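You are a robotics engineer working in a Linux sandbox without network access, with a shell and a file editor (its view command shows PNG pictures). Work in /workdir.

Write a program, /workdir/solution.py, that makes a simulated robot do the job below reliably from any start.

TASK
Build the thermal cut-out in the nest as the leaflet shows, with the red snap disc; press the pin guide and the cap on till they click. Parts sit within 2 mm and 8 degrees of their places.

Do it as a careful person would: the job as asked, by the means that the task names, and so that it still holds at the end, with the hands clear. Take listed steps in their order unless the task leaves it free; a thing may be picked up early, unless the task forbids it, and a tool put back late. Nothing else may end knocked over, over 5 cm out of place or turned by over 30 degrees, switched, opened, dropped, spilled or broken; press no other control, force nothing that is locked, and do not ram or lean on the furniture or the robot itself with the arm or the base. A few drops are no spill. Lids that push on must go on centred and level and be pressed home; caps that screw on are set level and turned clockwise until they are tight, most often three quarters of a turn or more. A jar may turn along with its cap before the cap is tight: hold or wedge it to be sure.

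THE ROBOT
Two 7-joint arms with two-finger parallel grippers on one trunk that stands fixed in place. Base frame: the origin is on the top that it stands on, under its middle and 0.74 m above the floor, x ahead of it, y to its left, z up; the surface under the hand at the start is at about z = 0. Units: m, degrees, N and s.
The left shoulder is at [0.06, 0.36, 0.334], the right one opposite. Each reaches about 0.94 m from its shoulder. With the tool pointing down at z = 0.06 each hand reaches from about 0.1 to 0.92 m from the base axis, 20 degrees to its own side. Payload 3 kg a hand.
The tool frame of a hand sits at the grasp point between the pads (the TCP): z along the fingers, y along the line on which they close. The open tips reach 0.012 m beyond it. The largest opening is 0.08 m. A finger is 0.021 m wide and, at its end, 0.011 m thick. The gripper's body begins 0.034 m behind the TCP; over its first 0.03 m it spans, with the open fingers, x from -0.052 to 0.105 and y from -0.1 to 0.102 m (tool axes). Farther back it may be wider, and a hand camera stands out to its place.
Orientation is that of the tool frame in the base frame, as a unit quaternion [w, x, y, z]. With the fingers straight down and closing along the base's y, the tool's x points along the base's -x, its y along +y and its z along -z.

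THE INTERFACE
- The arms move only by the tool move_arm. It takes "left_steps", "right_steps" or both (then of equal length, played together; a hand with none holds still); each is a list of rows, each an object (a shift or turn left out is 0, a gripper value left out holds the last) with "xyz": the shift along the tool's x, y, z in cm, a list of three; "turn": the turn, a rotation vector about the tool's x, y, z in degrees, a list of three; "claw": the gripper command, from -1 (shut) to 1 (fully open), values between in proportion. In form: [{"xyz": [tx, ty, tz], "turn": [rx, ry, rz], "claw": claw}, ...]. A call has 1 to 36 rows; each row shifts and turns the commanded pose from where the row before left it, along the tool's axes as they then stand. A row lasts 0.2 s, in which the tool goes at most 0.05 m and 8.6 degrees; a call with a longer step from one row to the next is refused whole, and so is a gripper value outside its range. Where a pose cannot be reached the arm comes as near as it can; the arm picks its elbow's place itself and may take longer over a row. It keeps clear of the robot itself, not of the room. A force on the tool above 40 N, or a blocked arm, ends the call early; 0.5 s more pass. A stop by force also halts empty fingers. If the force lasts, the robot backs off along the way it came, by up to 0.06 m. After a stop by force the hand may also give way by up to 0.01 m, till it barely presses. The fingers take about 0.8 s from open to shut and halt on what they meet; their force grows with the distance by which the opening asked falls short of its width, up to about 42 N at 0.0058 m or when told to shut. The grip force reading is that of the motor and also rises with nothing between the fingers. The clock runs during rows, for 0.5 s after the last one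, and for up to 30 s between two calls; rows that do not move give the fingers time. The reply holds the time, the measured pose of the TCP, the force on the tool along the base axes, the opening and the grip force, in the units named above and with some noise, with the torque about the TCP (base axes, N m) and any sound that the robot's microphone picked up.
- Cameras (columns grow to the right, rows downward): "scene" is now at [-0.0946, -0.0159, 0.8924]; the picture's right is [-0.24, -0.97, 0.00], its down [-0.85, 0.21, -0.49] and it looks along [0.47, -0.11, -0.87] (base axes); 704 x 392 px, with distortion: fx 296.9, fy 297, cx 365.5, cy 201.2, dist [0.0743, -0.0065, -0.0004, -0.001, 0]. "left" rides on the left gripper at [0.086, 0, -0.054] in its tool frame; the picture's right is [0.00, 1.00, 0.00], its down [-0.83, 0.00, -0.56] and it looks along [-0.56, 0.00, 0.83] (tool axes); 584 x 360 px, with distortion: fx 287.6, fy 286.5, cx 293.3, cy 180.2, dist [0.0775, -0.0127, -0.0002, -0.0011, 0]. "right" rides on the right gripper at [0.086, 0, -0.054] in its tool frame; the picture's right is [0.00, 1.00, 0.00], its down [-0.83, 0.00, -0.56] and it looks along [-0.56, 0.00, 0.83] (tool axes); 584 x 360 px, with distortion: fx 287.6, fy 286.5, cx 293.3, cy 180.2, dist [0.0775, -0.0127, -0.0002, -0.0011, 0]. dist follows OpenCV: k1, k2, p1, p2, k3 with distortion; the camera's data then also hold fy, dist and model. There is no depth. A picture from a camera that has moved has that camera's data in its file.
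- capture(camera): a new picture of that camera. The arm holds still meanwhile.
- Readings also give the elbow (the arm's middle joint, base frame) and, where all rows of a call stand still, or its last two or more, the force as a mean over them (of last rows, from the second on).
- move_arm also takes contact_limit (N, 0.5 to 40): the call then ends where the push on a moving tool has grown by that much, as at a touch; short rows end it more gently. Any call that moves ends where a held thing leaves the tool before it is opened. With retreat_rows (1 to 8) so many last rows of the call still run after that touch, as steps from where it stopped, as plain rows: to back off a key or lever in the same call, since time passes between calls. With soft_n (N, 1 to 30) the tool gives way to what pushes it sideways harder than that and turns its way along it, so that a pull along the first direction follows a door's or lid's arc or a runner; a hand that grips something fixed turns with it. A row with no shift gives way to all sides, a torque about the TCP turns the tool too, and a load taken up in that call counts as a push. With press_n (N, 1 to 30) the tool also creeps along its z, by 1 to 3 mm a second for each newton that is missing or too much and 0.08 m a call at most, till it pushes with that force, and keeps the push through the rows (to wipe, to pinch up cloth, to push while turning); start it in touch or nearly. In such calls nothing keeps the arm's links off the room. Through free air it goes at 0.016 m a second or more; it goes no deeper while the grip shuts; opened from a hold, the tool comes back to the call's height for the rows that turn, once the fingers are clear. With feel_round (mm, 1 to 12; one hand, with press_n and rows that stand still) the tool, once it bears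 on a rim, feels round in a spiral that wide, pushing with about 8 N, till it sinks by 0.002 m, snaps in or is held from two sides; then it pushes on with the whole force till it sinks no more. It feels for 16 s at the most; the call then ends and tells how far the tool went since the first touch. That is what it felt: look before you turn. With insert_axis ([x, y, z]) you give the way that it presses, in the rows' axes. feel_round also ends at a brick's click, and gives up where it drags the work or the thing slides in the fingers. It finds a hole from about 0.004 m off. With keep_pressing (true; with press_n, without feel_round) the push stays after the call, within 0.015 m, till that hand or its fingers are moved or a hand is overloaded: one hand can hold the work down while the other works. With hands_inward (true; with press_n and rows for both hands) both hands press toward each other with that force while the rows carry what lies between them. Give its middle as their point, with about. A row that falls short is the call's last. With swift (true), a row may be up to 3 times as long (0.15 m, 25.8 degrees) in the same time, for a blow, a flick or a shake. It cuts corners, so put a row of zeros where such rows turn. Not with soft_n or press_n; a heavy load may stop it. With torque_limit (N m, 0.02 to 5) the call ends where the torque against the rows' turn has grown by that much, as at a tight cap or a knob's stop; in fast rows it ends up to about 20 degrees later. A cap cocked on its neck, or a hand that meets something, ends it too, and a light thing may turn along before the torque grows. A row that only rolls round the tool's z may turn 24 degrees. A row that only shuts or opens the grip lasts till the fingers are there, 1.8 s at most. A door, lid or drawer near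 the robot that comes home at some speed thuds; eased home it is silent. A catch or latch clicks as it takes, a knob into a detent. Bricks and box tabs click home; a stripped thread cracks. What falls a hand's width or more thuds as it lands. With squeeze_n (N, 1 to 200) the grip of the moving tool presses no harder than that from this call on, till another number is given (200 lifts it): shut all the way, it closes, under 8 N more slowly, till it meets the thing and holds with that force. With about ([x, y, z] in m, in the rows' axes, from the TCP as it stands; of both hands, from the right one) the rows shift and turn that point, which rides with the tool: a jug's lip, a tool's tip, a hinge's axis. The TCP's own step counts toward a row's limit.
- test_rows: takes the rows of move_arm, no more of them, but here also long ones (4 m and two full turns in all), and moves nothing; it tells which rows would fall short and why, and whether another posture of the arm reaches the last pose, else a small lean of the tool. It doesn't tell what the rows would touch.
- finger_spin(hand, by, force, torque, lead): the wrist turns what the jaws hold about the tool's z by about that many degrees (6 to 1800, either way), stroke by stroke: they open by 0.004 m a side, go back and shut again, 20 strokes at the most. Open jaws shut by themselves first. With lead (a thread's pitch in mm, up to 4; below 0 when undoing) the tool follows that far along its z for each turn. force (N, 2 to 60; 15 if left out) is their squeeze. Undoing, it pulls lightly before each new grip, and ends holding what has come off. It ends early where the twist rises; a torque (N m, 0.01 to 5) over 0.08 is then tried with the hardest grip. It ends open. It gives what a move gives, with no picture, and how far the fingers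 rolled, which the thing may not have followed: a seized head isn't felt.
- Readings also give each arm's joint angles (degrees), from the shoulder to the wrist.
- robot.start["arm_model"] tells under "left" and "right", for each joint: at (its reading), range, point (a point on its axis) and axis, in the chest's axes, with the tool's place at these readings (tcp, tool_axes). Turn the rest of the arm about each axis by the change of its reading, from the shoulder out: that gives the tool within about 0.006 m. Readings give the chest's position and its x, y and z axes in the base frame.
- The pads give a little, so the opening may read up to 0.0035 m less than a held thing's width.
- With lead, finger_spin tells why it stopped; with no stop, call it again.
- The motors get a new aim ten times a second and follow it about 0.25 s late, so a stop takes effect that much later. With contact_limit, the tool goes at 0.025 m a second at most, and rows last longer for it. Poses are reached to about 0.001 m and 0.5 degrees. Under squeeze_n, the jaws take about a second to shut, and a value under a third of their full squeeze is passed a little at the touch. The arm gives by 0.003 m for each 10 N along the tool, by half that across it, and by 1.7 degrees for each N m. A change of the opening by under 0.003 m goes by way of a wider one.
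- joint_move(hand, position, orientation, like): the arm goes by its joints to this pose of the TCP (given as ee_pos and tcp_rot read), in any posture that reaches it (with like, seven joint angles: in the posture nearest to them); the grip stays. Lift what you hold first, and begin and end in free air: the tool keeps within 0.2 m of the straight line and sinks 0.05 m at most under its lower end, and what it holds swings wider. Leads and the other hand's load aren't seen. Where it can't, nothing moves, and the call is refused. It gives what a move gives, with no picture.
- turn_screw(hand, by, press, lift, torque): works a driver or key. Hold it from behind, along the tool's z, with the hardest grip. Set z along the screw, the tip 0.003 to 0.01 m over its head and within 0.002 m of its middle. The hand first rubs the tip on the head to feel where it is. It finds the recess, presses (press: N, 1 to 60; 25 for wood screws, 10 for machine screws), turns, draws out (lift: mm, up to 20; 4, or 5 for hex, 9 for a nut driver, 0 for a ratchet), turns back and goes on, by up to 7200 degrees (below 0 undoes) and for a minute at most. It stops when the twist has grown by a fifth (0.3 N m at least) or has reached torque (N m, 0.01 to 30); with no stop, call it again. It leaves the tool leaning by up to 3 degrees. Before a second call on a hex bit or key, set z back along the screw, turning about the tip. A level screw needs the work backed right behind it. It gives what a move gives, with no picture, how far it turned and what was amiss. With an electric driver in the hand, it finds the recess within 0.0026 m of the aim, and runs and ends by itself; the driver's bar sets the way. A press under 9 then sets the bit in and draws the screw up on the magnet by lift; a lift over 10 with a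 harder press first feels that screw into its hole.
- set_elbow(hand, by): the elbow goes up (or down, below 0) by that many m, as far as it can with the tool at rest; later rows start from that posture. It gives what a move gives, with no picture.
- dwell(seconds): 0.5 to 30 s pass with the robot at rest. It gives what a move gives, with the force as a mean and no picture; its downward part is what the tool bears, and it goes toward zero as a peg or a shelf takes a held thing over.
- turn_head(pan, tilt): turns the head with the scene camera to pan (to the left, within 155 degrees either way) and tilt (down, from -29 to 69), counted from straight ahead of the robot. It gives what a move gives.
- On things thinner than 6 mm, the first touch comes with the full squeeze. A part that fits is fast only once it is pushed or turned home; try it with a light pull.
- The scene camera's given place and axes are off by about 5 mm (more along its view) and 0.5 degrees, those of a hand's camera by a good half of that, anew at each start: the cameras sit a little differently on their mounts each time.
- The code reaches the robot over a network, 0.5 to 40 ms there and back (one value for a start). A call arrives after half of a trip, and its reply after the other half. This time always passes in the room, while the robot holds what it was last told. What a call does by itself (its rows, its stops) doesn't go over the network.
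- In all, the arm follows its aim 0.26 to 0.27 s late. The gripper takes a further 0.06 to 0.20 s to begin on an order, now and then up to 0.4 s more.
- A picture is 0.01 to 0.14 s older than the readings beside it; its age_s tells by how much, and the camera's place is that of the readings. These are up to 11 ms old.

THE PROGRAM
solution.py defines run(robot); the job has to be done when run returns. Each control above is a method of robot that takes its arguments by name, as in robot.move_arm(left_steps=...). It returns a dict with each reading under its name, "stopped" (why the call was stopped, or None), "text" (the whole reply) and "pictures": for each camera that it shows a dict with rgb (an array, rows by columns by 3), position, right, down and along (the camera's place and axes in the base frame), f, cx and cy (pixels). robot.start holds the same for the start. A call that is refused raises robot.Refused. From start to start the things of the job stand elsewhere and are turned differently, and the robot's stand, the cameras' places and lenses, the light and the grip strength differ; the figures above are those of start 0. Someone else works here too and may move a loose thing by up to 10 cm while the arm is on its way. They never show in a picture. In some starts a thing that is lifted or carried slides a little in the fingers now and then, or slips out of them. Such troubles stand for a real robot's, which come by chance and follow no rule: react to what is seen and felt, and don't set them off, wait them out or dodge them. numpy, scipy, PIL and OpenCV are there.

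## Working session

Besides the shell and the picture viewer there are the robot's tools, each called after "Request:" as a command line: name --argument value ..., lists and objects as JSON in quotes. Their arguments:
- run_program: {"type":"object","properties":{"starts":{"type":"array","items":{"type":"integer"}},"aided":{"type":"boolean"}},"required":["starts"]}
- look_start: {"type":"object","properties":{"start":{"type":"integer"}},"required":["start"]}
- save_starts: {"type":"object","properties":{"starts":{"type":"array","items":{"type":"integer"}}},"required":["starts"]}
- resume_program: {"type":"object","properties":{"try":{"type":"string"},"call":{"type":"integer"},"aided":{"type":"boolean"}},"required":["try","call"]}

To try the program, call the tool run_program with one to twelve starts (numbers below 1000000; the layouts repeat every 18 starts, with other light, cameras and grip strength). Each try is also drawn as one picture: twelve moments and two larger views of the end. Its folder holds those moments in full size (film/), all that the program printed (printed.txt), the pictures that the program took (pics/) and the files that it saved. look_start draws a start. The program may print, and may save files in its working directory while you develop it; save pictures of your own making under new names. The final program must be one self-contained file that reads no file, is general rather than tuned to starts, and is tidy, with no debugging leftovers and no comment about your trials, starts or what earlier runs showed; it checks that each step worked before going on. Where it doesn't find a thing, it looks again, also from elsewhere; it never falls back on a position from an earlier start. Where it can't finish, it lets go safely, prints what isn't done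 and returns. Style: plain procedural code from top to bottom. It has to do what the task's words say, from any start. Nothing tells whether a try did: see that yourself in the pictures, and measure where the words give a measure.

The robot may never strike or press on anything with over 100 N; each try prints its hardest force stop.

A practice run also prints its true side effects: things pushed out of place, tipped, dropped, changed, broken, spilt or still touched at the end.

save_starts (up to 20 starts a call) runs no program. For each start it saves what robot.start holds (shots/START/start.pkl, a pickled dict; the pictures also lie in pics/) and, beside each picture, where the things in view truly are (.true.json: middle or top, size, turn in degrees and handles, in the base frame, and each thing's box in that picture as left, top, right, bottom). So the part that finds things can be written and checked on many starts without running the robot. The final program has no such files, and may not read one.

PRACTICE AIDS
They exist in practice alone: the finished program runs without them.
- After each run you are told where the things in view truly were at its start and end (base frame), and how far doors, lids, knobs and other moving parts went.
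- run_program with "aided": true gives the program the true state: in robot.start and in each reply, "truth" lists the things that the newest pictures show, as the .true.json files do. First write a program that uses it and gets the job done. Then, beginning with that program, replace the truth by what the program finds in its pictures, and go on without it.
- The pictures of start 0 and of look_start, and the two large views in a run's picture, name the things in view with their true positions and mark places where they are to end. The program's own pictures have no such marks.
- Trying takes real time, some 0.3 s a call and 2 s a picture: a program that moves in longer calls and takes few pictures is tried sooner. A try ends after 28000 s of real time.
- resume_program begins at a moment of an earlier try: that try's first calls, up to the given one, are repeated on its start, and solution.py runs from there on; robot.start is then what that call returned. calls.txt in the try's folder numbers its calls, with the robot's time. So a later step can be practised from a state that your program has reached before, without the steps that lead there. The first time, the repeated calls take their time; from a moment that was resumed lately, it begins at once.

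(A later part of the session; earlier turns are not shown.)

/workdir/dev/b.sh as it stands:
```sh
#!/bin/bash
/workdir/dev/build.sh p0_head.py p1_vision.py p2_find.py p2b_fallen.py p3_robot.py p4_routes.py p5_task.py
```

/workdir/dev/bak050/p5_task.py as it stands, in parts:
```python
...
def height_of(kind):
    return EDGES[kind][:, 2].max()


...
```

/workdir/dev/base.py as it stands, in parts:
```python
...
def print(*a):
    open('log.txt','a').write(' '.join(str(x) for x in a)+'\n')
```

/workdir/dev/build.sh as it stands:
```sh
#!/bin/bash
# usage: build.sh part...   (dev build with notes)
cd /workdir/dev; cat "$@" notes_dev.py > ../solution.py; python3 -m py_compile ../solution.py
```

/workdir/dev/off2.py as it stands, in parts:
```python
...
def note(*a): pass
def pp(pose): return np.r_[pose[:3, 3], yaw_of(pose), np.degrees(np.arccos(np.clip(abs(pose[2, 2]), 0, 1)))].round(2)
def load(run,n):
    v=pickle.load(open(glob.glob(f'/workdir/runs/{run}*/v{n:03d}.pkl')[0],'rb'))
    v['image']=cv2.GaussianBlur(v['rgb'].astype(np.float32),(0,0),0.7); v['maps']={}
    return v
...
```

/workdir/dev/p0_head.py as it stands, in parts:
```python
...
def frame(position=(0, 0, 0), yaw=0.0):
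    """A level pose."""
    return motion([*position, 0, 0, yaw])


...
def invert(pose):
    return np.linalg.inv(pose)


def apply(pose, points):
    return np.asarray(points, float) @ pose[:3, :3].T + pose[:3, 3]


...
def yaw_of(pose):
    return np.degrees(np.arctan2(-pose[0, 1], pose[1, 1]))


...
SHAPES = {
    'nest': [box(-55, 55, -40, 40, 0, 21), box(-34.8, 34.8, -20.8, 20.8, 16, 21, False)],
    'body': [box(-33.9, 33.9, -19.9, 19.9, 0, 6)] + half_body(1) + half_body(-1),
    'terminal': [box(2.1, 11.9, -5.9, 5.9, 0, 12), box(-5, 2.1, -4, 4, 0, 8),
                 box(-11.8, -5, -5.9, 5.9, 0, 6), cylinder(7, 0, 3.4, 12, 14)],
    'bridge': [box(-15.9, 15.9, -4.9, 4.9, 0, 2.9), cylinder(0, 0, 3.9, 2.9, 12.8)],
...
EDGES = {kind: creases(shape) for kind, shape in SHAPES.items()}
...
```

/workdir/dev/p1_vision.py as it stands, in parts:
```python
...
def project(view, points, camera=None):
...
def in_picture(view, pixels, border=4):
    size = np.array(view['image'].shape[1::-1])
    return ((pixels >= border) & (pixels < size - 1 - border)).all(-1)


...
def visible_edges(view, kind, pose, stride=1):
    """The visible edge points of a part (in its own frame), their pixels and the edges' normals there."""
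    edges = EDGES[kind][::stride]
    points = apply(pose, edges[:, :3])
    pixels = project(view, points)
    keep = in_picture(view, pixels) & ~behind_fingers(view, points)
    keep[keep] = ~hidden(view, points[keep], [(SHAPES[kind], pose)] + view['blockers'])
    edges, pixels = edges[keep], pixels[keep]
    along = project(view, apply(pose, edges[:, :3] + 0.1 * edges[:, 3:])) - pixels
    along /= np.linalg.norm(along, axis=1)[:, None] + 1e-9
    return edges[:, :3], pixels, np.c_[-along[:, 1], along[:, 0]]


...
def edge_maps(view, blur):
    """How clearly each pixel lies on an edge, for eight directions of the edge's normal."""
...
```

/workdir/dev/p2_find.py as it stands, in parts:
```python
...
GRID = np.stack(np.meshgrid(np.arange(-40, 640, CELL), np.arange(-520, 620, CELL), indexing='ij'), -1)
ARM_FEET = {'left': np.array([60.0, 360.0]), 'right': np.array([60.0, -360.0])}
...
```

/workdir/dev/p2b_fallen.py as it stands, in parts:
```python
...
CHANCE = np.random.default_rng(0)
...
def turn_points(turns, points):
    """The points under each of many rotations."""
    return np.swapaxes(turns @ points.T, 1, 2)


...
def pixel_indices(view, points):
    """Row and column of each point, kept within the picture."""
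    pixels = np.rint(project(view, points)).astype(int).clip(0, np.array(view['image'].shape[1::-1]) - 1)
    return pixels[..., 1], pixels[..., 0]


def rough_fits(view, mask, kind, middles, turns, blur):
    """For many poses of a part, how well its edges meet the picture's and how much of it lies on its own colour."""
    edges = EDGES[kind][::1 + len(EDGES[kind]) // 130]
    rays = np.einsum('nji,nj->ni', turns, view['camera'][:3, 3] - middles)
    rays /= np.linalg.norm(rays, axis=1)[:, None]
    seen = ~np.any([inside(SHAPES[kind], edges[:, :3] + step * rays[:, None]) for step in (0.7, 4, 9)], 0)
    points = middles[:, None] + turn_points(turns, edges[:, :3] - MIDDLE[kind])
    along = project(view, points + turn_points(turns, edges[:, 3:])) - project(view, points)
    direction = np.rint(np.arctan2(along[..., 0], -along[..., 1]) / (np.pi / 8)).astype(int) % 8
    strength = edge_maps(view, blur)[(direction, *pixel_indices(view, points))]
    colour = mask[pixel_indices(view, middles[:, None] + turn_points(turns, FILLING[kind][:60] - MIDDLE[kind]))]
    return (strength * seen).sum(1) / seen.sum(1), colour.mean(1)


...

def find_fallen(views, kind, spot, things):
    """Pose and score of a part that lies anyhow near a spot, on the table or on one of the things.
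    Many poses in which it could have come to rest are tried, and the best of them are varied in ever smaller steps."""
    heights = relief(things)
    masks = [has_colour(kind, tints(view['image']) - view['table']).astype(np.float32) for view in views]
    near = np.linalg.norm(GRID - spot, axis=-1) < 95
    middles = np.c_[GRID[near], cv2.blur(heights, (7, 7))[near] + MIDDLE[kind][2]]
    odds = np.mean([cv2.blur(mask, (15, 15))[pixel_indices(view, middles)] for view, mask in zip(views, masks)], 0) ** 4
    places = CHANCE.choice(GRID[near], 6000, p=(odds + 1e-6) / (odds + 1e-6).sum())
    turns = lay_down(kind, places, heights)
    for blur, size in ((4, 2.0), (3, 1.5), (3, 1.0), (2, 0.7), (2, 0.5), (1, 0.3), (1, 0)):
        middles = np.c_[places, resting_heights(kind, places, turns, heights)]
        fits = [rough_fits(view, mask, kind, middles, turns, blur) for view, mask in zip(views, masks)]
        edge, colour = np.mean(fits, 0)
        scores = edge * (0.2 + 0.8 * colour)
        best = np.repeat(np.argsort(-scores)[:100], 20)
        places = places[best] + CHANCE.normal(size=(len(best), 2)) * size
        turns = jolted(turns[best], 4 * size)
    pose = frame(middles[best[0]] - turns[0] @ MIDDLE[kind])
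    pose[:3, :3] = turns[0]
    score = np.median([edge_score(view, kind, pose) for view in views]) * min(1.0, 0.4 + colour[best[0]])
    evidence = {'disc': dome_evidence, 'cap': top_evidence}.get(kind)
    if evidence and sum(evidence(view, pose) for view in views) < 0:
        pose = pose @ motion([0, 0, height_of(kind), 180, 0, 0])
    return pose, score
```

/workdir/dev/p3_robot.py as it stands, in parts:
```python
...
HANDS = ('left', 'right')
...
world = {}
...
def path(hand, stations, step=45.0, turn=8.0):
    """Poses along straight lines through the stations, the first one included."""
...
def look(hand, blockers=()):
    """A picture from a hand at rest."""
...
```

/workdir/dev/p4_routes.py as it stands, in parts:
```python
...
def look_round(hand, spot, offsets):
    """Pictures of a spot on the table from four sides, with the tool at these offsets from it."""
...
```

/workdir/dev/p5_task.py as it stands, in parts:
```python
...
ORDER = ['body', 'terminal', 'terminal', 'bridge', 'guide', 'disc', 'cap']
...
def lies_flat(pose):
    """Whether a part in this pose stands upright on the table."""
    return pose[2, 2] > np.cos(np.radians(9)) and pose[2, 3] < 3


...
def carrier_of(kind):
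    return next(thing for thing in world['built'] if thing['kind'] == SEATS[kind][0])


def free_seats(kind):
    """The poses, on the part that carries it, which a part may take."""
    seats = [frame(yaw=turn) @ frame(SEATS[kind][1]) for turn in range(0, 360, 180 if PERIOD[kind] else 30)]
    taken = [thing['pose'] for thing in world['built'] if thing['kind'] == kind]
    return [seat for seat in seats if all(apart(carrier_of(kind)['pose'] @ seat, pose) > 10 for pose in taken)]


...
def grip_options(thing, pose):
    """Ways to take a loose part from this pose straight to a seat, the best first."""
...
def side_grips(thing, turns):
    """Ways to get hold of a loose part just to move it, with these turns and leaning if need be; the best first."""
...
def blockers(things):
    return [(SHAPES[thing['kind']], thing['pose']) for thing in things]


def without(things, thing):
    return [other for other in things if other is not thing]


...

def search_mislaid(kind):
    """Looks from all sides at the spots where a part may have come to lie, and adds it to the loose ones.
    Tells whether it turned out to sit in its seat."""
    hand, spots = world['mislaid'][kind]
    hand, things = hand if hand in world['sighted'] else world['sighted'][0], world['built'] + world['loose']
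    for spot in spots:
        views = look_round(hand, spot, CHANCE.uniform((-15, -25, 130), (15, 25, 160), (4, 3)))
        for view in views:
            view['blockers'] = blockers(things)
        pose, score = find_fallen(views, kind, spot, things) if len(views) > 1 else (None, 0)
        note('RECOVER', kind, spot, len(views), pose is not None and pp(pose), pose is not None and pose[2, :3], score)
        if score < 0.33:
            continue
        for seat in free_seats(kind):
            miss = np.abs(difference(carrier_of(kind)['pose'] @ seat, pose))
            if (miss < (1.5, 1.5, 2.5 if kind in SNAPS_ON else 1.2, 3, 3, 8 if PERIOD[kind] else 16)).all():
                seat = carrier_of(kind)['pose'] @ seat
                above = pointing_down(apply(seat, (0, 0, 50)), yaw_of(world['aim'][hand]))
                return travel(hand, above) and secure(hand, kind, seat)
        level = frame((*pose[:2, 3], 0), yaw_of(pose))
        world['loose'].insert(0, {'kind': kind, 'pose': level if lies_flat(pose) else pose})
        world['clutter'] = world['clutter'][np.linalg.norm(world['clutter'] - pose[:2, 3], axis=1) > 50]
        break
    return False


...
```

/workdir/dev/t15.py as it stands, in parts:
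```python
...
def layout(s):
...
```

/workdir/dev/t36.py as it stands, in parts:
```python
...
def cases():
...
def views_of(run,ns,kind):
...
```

View /tmp/a.png

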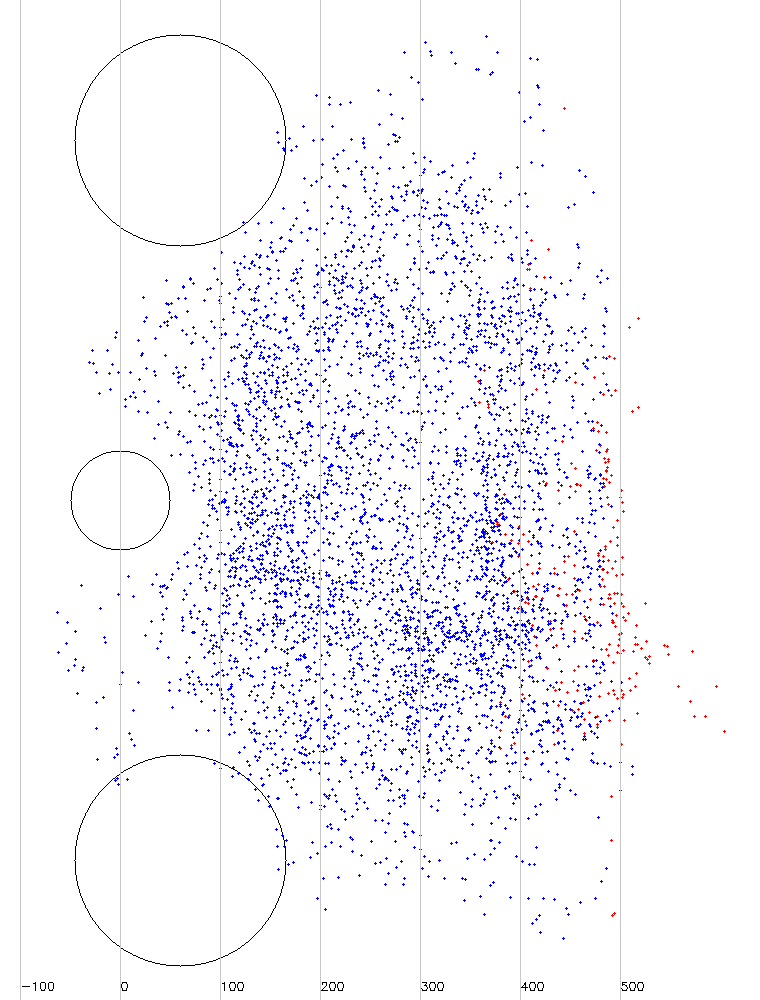

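```bash
cd /workdir && nproc && cat > dev/t44.py <<'E'
"""Planner (geometry only) on moved parts."""
import os; os.environ['OMP_NUM_THREADS']=os.environ['OPENBLAS_NUM_THREADS']='1'
import sys; sys.path.insert(0,'dev')
from t15 import *
from multiprocessing import Pool
def job(n):
    rng=np.random.default_rng(n); out=[]
    loose,nest,leaf=layout(n); built=[{'kind':'nest','pose':nest}]
    world.update(loose=loose,built=built,leaflet=leaf,clutter=np.zeros((0,2)),failed=[],sighted=HANDS)
    for kind in ORDER:
        t=[t for t in world['loose'] if t['kind']==kind][0]; home=t['pose']
        r=np.linalg.norm(EDGES[kind][:,:2],axis=1).max()
        pts=np.vstack([apply(o['pose'],EDGES[o['kind']][::3,:3]) for o in world['loose']+built if o is not t])[:,:2]
        got=0
        while got<int(sys.argv[1]):
            a=rng.uniform(0,2*np.pi); p=home[:2,3]+rng.uniform(50,100)*np.array([np.cos(a),np.sin(a)]); yaw=yaw_of(home)+rng.uniform(-20,20)
            rf=min(np.linalg.norm(p-f) for f in ARM_FEET.values()); rm=np.linalg.norm(p); dl,sl=-apply(invert(leaf),[*p,0])[:2]
            gap=np.linalg.norm(pts-p,axis=1).min()-r
            if gap<5 or rf<80+r or rm<50+r or (dl<r+5 and abs(sl)<215): continue
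            got+=1; t['pose']=frame((*p,0),yaw)
            O=grip_options(t,t['pose']); how='direct'
            if not O: O=side_grips(t,range(0,360,15)); how='side'
            if not O: O=side_grips(t,[x for x in range(0,360,5) if x%15]); how='fine'
            out.append((n,kind,*p.round(),round(yaw),round(rf),round(rm),round(dl) if abs(sl)<300 else 999,round(gap),how if O else 'NONE',round(O[0]['cost'],1) if O else 0))
        world['loose']=without(world['loose'],t); built.append({'kind':kind,'pose':carrier_of(kind)['pose']@free_seats(kind)[0]})
    return out
if __name__=='__main__':
    R=sum(Pool().map(job,range(18),1),[])
    pickle.dump(R,open('/tmp/mc.pkl','wb'))
    import collections
    print(len(R),collections.Counter(r[-2] for r in R))
    for r in R:
        if r[-2]=='NONE': print(*r)
E
timeout 570 python3 dev/t44.py 5
```

```text
2
630 Counter({'direct': 528, 'side': 96, 'NONE': 6})
1 terminal 134.0 -296.0 20 98 325 999 164 NONE 0
2 bridge 527.0 -120.0 -27 525 540 -7 84 NONE 0
10 bridge 169.0 -365.0 161 109 402 271 138 NONE 0
10 bridge 144.0 -312.0 158 97 344 294 88 NONE 0
10 bridge 168.0 -361.0 171 108 399 272 135 NONE 0
12 cap 528.0 -156.0 15 510 550 -21 96 NONE 0
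```

```bash
cd /workdir && cat > dev/ed55.py <<'E'
def sub(p,a,b):
    s=open(p).read(); assert s.count(a)==1,(p,a,s.count(a)); open(p,'w').write(s.replace(a,b))
F='dev/p2b_fallen.py'
sub(F,'''    """For many poses of a part, how well its edges meet the picture's and how much of it lies on its own colour."""
''','''    """For many poses of a part, how well its edges meet the picture's, how much of it lies on its own colour,
    and how much these count, which is little where the picture doesn't show the part."""
''')
sub(F,'''    along = project(view, points + turn_points(turns, edges[:, 3:])) - project(view, points)
''','''    pixels = project(view, points)
    along = project(view, points + turn_points(turns, edges[:, 3:])) - pixels
''')
sub(F,'''    return (strength * seen).sum(1) / seen.sum(1), colour.mean(1)
''','''    return (strength * seen).sum(1) / seen.sum(1), colour.mean(1), in_picture(view, pixels).mean(1) ** 4
''')
sub(F,'''        fits = [rough_fits(view, mask, kind, middles, turns, blur) for view, mask in zip(views, masks)]
        edge, colour = np.mean(fits, 0)
''','''        fits = np.array([rough_fits(view, mask, kind, middles, turns, blur) for view, mask in zip(views, masks)])
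        edge, colour = (fits[:, :2] * fits[:, 2:]).sum(0) / np.maximum(fits[:, 2].sum(0), len(views) / 2)
''')
T='dev/p5_task.py'
sub(T,'''def search_mislaid(kind):
    """Looks from all sides at the spots where a part may have come to lie, and adds it to the loose ones.
    Tells whether it turned out to sit in its seat."""
    hand, spots = world['mislaid'][kind]
    hand, things = hand if hand in world['sighted'] else world['sighted'][0], world['built'] + world['loose']
    for spot in spots:
        views = look_round(hand, spot, CHANCE.uniform((-15, -25, 130), (15, 25, 160), (4, 3)))
        for view in views:
            view['blockers'] = blockers(things)
        pose, score = find_fallen(views, kind, spot, things) if len(views) > 1 else (None, 0)
        note('RECOVER', kind, spot, len(views), pose is not None and pp(pose), pose is not None and pose[2, :3], score)
        if score < 0.33:
''','''def look_for_fallen(hand, kind, spot):
    """Pose and score of a part that lies anyhow near a spot, from pictures taken all round it."""
    things = world['built'] + world['loose']
    views = look_round(hand, spot, CHANCE.uniform((-15, -25, 130), (15, 25, 160), (4, 3)))
    for view in views:
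        view['blockers'] = blockers(things)
    pose, score = find_fallen(views, kind, spot, things) if len(views) > 1 else (frame((*spot, 0)), 0)
    note('RECOVER', kind, spot, len(views), pp(pose), pose[2, :3], score)
    return pose, score


def search_mislaid(kind):
    """Looks at the spots where a part may have come to lie, and adds it to the loose ones; a doubtful find gets a
    second look. Tells whether the part turned out to sit in its seat."""
    hand, spots = world['mislaid'][kind]
    hand = hand if hand in world['sighted'] else world['sighted'][0]
    for spot in spots:
        pose, score = look_for_fallen(hand, kind, spot)
        if 0.2 < score < 0.45 and not lies_flat(pose):
            pose, score = max((pose, score), look_for_fallen(hand, kind, pose[:2, 3]), key=lambda find: find[1])
        if score < 0.33:
''')
E
cat > dev/t45.py <<'E'
"""find_fallen on all recorded cases (2 processes); prints kind, truth, result."""
import os; os.environ['OMP_NUM_THREADS']=os.environ['OPENBLAS_NUM_THREADS']='1'
import sys; sys.path.insert(0,'/workdir/dev')
from t36 import *
from multiprocessing import Pool
cv2.setNumThreads(1)
def job(c):
    run,ns,kind,spot,line=c
    vs,things,truth=views_of(run,ns,kind)
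    if not truth:
        bl=load(run,ns[0])['blockers']
        things=[{'kind':next(k for k in SHAPES if SHAPES[k]==s),'pose':p} for s,p in bl]
        for v in vs: v['blockers']=bl
    off2.CHANCE=np.random.default_rng(0)
    pose,score=find_fallen(vs,kind,spot,things)
    return (run,ns[0],kind),(truth,apply(pose,(0,0,height_of(kind)/2)),pose[2,2],score)
if __name__=='__main__':
    C=cases(); C=[c for c in C if not c[0].startswith(('051','052'))]
    print(len(C)); R=dict(Pool(2).map(job,C,1)); pickle.dump(R,open(sys.argv[1],'wb'))
E
(python3 dev/t45.py /tmp/f_old.pkl > /tmp/f_old.txt 2>&1; python3 dev/ed55.py; python3 dev/t45.py /tmp/f_new.pkl >> /tmp/f_old.txt 2>&1; cat /tmp/f_old.txt)
```

```text
Still running in the background as job /tmp/bash_jobs.1000/c1b05627cc54 (pid 12102).
```

```bash
cd /workdir; cat /tmp/f_old.txt; ls -la /tmp/f_*.pkl; ps aux | grep t45 | head -4
```

```text
159
159
-rw-r--r-- 1 agent agent 32446 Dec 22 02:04 /tmp/f_old.pkl
agent    12339  0.0  0.0   4320  2660 ?        S    02:09   0:00 grep t45
```

```bash
cd /workdir; cat > dev/t46.py <<'E'
import pickle,sys,numpy as np
A,B=(pickle.load(open(f,'rb')) for f in sys.argv[1:3])
ok=[0,0]; n=0
def right(r):
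    truth,c,up,s=r
    return s>=0.33 and any(np.linalg.norm(np.array(t[0])[:2]*1000-c[:2])<3.5 and abs(np.degrees(np.arccos(np.clip(up,-1,1)))-(t[2] or 0))<25 for t in truth)
for k in A:
    a,b=A[k],B[k]
    if a[0]: n+=1; ok[0]+=right(a); ok[1]+=right(b)
    differs=(max(a[3],b[3])>0.33 and (np.linalg.norm(a[1]-b[1])>3 or abs(a[2]-b[2])>0.4)) or (a[3]>0.33)!=(b[3]>0.33)
    if differs or (a[0] and not right(b)): print(k,a[0],'|',*['%s up %.2f s %.2f |'%(r[1].round(),r[2],r[3]) for r in (a,b)])
print(n,ok)
E
while [ ! -f /tmp/f_new.pkl ]; do sleep 5; done; python3 dev/t46.py /tmp/f_old.pkl /tmp/f_new.pkl
```

```text
('031_start110', 315, 'terminal') [([0.328, -0.058, 0.007], -30.0, 0), ([0.419, -0.055, 0.007], -55.0, 0)] | [328. -58.   7.] up 1.00 s 0.55 | [419. -56.   5.] up -0.86 s 0.37 |
('033_start120', 184, 'body') [([0.254, 0.174, 0.012], 58.0, 0)] | [255. 174.  10.] up 1.00 s 0.28 | [255. 174.  10.] up 1.00 s 0.28 |
('034_start126', 334, 'guide') [([0.35, -0.226, 0.006], 109.0, 0)] | [ 352. -229.    9.] up 0.99 s 0.33 | [ 352. -228.    8.] up 1.00 s 0.39 |
('045_start178', 223, 'terminal') [([0.114, 0.201, 0.007], 65.0, 0), ([0.312, -0.081, 0.007], 38.0, 0)] | [113. 198.   7.] up -0.74 s 0.30 | [113. 198.   8.] up -0.71 s 0.29 |
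('045_start178', 247, 'terminal') [([0.114, 0.201, 0.007], 65.0, 0), ([0.312, -0.081, 0.007], 38.0, 0)] | [113. 198.   8.] up -0.73 s 0.34 | [112. 198.   7.] up -0.74 s 0.31 |
('045_start178', 309, 'terminal') [([0.114, 0.201, 0.007], 65.0, 0), ([0.25, 0.182, 0.029], 91.0, 0)] | [114. 202.   5.] up -0.86 s 0.31 | [113. 201.   7.] up 1.00 s 0.61 |
('053_start15', 1235, 'cap') [([0.361, -0.075, 0.021], -164.0, 90)] | [362. -72.  21.] up -0.11 s 0.34 | [366. -73.  21.] up -0.01 s 0.26 |
('053_start15', 1336, 'cap') [([0.361, -0.075, 0.021], -164.0, 90)] | [360. -75.  21.] up -0.05 s 0.34 | [362. -70.  21.] up -0.23 s 0.29 |
('053_start2', 1152, 'cap') [([0.36, -0.135, 0.021], -173.0, 90)] | [ 361. -147.   21.] up 0.07 s 0.23 | [ 361. -147.   21.] up 0.07 s 0.23 |
('055_start330', 184, 'terminal') [] | [ 253. -274.    5.] up -0.92 s 0.42 | [ 252. -273.    7.] up 1.00 s 0.52 |
148 [np.int64(142), np.int64(141)]
```

```bash
cd /workdir && cat > dev/ed56.py <<'E'
def sub(p,a,b):
    s=open(p).read(); assert s.count(a)==1,(p,a,s.count(a)); open(p,'w').write(s.replace(a,b))
F='dev/p2b_fallen.py'
sub(F,'''def find_fallen(''','''def survivors(scores, turns):
    """Which poses are worth varying, the best first: the best of all, and the best with each side up."""
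    order = np.argsort(-scores)
    sides = np.rint(turns[order, 2, 2])
    ranks = [np.flatnonzero(sides == side)[:25] for side in (-1, 0, 1)]
    return order[np.unique(np.concatenate([np.arange(60), *ranks]))]


def find_fallen(''')
sub(F,'''        scores = edge * (0.2 + 0.8 * colour)
        best = np.repeat(np.argsort(-scores)[:100], 20)
''','''        best = np.repeat(survivors(edge * (0.2 + 0.8 * colour), turns), 20)
''')
E
python3 dev/ed56.py; cat > dev/t47.py <<'E'
import os; os.environ['OMP_NUM_THREADS']=os.environ['OPENBLAS_NUM_THREADS']='1'
import sys; sys.path.insert(0,'/workdir/dev')
from t36 import *
from multiprocessing import Pool
cv2.setNumThreads(1)
WANT={('031_start110',315),('045_start178',223),('045_start178',247),('045_start178',309),('053_start15',1235),('053_start2',1152)}
def job(c):
    run,ns,kind,spot,line=c
    vs,things,truth=views_of(run,ns,kind); out=[]
    for seed in range(3):
        off2.CHANCE=np.random.default_rng(seed)
        pose,score=find_fallen(vs,kind,spot,things); out.append('%s up %.2f s %.2f'%(apply(pose,(0,0,height_of(kind)/2)).round(),pose[2,2],score))
    print(run,ns,spot,truth[0],' | '.join(out),flush=True)
if __name__=='__main__': Pool(2).map(job,[c for c in cases() if (c[0],c[1][0]) in WANT],1)
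E
python3 dev/t47.py
```

```text
031_start110 [315, 319, 323, 327] [325.42 -43.31] ([0.328, -0.058, 0.007], -30.0, 0) [420. -56.   5.] up -0.87 s 0.38 | [328. -58.   7.] up 1.00 s 0.52 | [328. -58.   7.] up 1.00 s 0.52
045_start178 [223, 227, 231, 235] [ 88.69 108.39] ([0.114, 0.201, 0.007], 65.0, 0) [113. 198.   8.] up -0.71 s 0.30 | [113. 197.   8.] up -0.71 s 0.32 | [113. 197.   8.] up -0.71 s 0.31
045_start178 [309, 313, 317, 321] [ 88.69 108.39] ([0.114, 0.201, 0.007], 65.0, 0) [112. 197.   8.] up -0.70 s 0.30 | [113. 198.   8.] up -0.69 s 0.27 | [113. 201.   8.] up 1.00 s 0.54
045_start178 [247, 251, 255, 259] [ 88.69 108.39] ([0.114, 0.201, 0.007], 65.0, 0) [112. 198.   8.] up -0.74 s 0.30 | [113. 200.   5.] up -0.87 s 0.34 | [113. 200.   5.] up -0.88 s 0.35
053_start15 [1235, 1239, 1243, 1247] [360.   -69.94] ([0.361, -0.075, 0.021], -164.0, 90) [363. -72.  21.] up -0.09 s 0.29 | [358. -64.  21.] up 0.00 s 0.24 | [361. -72.  19.] up -0.71 s 0.16
053_start2 [1152, 1156, 1160, 1164] [ 360.   -139.88] ([0.36, -0.135, 0.021], -173.0, 90) [ 360. -147.   21.] up 0.05 s 0.22 | [ 361. -136.   16.] up -0.85 s 0.15 | [ 364. -132.   21.] up 0.15 s 0.28
```

```bash
cd /workdir && cat > dev/ed57.py <<'E'
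import re
def sub(p,a,b):
    s=open(p).read(); assert s.count(a)==1,(p,a,s.count(a)); open(p,'w').write(s.replace(a,b))
F='dev/p2b_fallen.py'
s=open(F).read(); s=s[:s.index('def survivors')]+s[s.index('def find_fallen'):]; open(F,'w').write(s)
sub(F,'''        best = np.repeat(survivors(edge * (0.2 + 0.8 * colour), turns), 20)
''','''        best = np.repeat(np.argsort(-edge * (0.2 + 0.8 * colour))[:100], 20)
''')
sub(F,"axis=-1) < 95","axis=-1) < 110")
sub('dev/p5_task.py',"if 0.2 < score < 0.45 and not lies_flat(pose):","if 0.2 < score < 0.45:")
E
python3 dev/ed57.py; python3 dev/t47.py; python3 - <<'E'
import pickle,numpy as np
B=pickle.load(open('/tmp/f_new.pkl','rb'))
print(sorted((round(float(v[3]),2),k[2][:3]) for k,v in B.items())[:40])
E
```

```text
045_start178 [223, 227, 231, 235] [ 88.69 108.39] ([0.114, 0.201, 0.007], 65.0, 0) [113. 201.   8.] up 1.00 s 0.58 | [113. 201.   8.] up 0.99 s 0.55 | [113. 201.   8.] up 1.00 s 0.56
031_start110 [315, 319, 323, 327] [325.42 -43.31] ([0.328, -0.058, 0.007], -30.0, 0) [419. -55.   7.] up 1.00 s 0.53 | [419. -55.   7.] up 1.00 s 0.56 | [419. -55.   8.] up 1.00 s 0.52
045_start178 [309, 313, 317, 321] [ 88.69 108.39] ([0.114, 0.201, 0.007], 65.0, 0) [113. 201.   7.] up 1.00 s 0.58 | [113. 201.   7.] up 1.00 s 0.63 | [113. 201.   8.] up 1.00 s 0.59
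045_start178 [247, 251, 255, 259] [ 88.69 108.39] ([0.114, 0.201, 0.007], 65.0, 0) [113. 201.   8.] up 0.99 s 0.56 | [113. 201.   8.] up 0.99 s 0.57 | [113. 201.   8.] up 1.00 s 0.57
053_start15 [1235, 1239, 1243, 1247] [360.   -69.94] ([0.361, -0.075, 0.021], -164.0, 90) [318.  27.  19.] up -0.72 s 0.18 | [361. -75.  21.] up -0.00 s 0.60 | [358. -75.  21.] up 0.00 s 0.36
053_start2 [1152, 1156, 1160, 1164] [ 360.   -139.88] ([0.36, -0.135, 0.021], -173.0, 90) [ 361. -139.   19.] up -0.73 s 0.17 | [313. -38.  21.] up 0.51 s 0.07 | [326. -30.  18.] up 0.74 s 0.05
[(0.23, 'cap'), (0.26, 'cap'), (0.28, 'bod'), (0.29, 'cap'), (0.29, 'ter'), (0.31, 'ter'), (0.34, 'gui'), (0.35, 'gui'), (0.37, 'bod'), (0.37, 'gui'), (0.37, 'ter'), (0.38, 'bod'), (0.38, 'gui'), (0.39, 'gui'), (0.39, 'gui'), (0.43, 'bri'), (0.43, 'ter'), (0.47, 'bod'), (0.47, 'cap'), (0.47, 'ter'), (0.48, 'bri'), (0.49, 'cap'), (0.49, 'ter'), (0.5, 'cap'), (0.51, 'cap'), (0.51, 'ter'), (0.52, 'ter'), (0.53, 'cap'), (0.54, 'cap'), (0.55, 'cap'), (0.55, 'cap'), (0.55, 'gui'), (0.55, 'gui'), (0.56, 'bod'), (0.56, 'cap'), (0.56, 'cap'), (0.56, 'gui'), (0.56, 'ter'), (0.56, 'ter'), (0.57, 'cap')]
```

```bash
cd /workdir && cat > dev/ed58.py <<'E'
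def sub(p,a,b):
    s=open(p).read(); assert s.count(a)==1,(p,a,s.count(a)); open(p,'w').write(s.replace(a,b))
F='dev/p2b_fallen.py'
sub(F,'''    odds = np.mean([cv2.blur(mask, (15, 15))[pixel_indices(view, middles)] for view, mask in zip(views, masks)], 0) ** 4
    places = CHANCE.choice(GRID[near], 6000, p=(odds + 1e-6) / (odds + 1e-6).sum())
''','''    hints = [(cv2.blur(mask, (15, 15)) * cv2.blur(edge_maps(view, 3).max(0), (45, 45)))[pixel_indices(view, middles)]
             for view, mask in zip(views, masks)]
    odds = np.mean(hints, 0) ** 4 + 1e-9
    places = CHANCE.choice(GRID[near], 6000, p=odds / odds.sum())
''')
E
python3 dev/ed58.py; python3 dev/t47.py; (python3 dev/t45.py /tmp/f_new2.pkl > /tmp/f_old.txt 2>&1 &) 
```

```text
045_start178 [223, 227, 231, 235] [ 88.69 108.39] ([0.114, 0.201, 0.007], 65.0, 0) [113. 201.   8.] up 1.00 s 0.57 | [113. 201.   8.] up 1.00 s 0.58 | [113. 201.   8.] up 1.00 s 0.59
031_start110 [315, 319, 323, 327] [325.42 -43.31] ([0.328, -0.058, 0.007], -30.0, 0) [419. -55.   7.] up 1.00 s 0.57 | [419. -55.   7.] up 1.00 s 0.53 | [419. -56.   5.] up -0.87 s 0.39
045_start178 [309, 313, 317, 321] [ 88.69 108.39] ([0.114, 0.201, 0.007], 65.0, 0) [113. 201.   8.] up 0.99 s 0.56 | [113. 201.   7.] up 1.00 s 0.59 | [113. 201.   7.] up 1.00 s 0.61
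045_start178 [247, 251, 255, 259] [ 88.69 108.39] ([0.114, 0.201, 0.007], 65.0, 0) [113. 201.   8.] up 1.00 s 0.56 | [113. 201.   8.] up 1.00 s 0.57 | [113. 201.   8.] up 1.00 s 0.57
053_start2 [1152, 1156, 1160, 1164] [ 360.   -139.88] ([0.36, -0.135, 0.021], -173.0, 90) [ 360. -135.   21.] up -0.00 s 0.63 | [ 359. -136.   21.] up 0.01 s 0.58 | [ 359. -135.   21.] up 0.00 s 0.59
053_start15 [1235, 1239, 1243, 1247] [360.   -69.94] ([0.361, -0.075, 0.021], -164.0, 90) [360. -74.  21.] up 0.01 s 0.52 | [361. -75.  21.] up 0.00 s 0.59 | [361. -75.  21.] up 0.01 s 0.58
```

```bash
cd /workdir
dev/b.sh && echo ok
```

```text
ok
```

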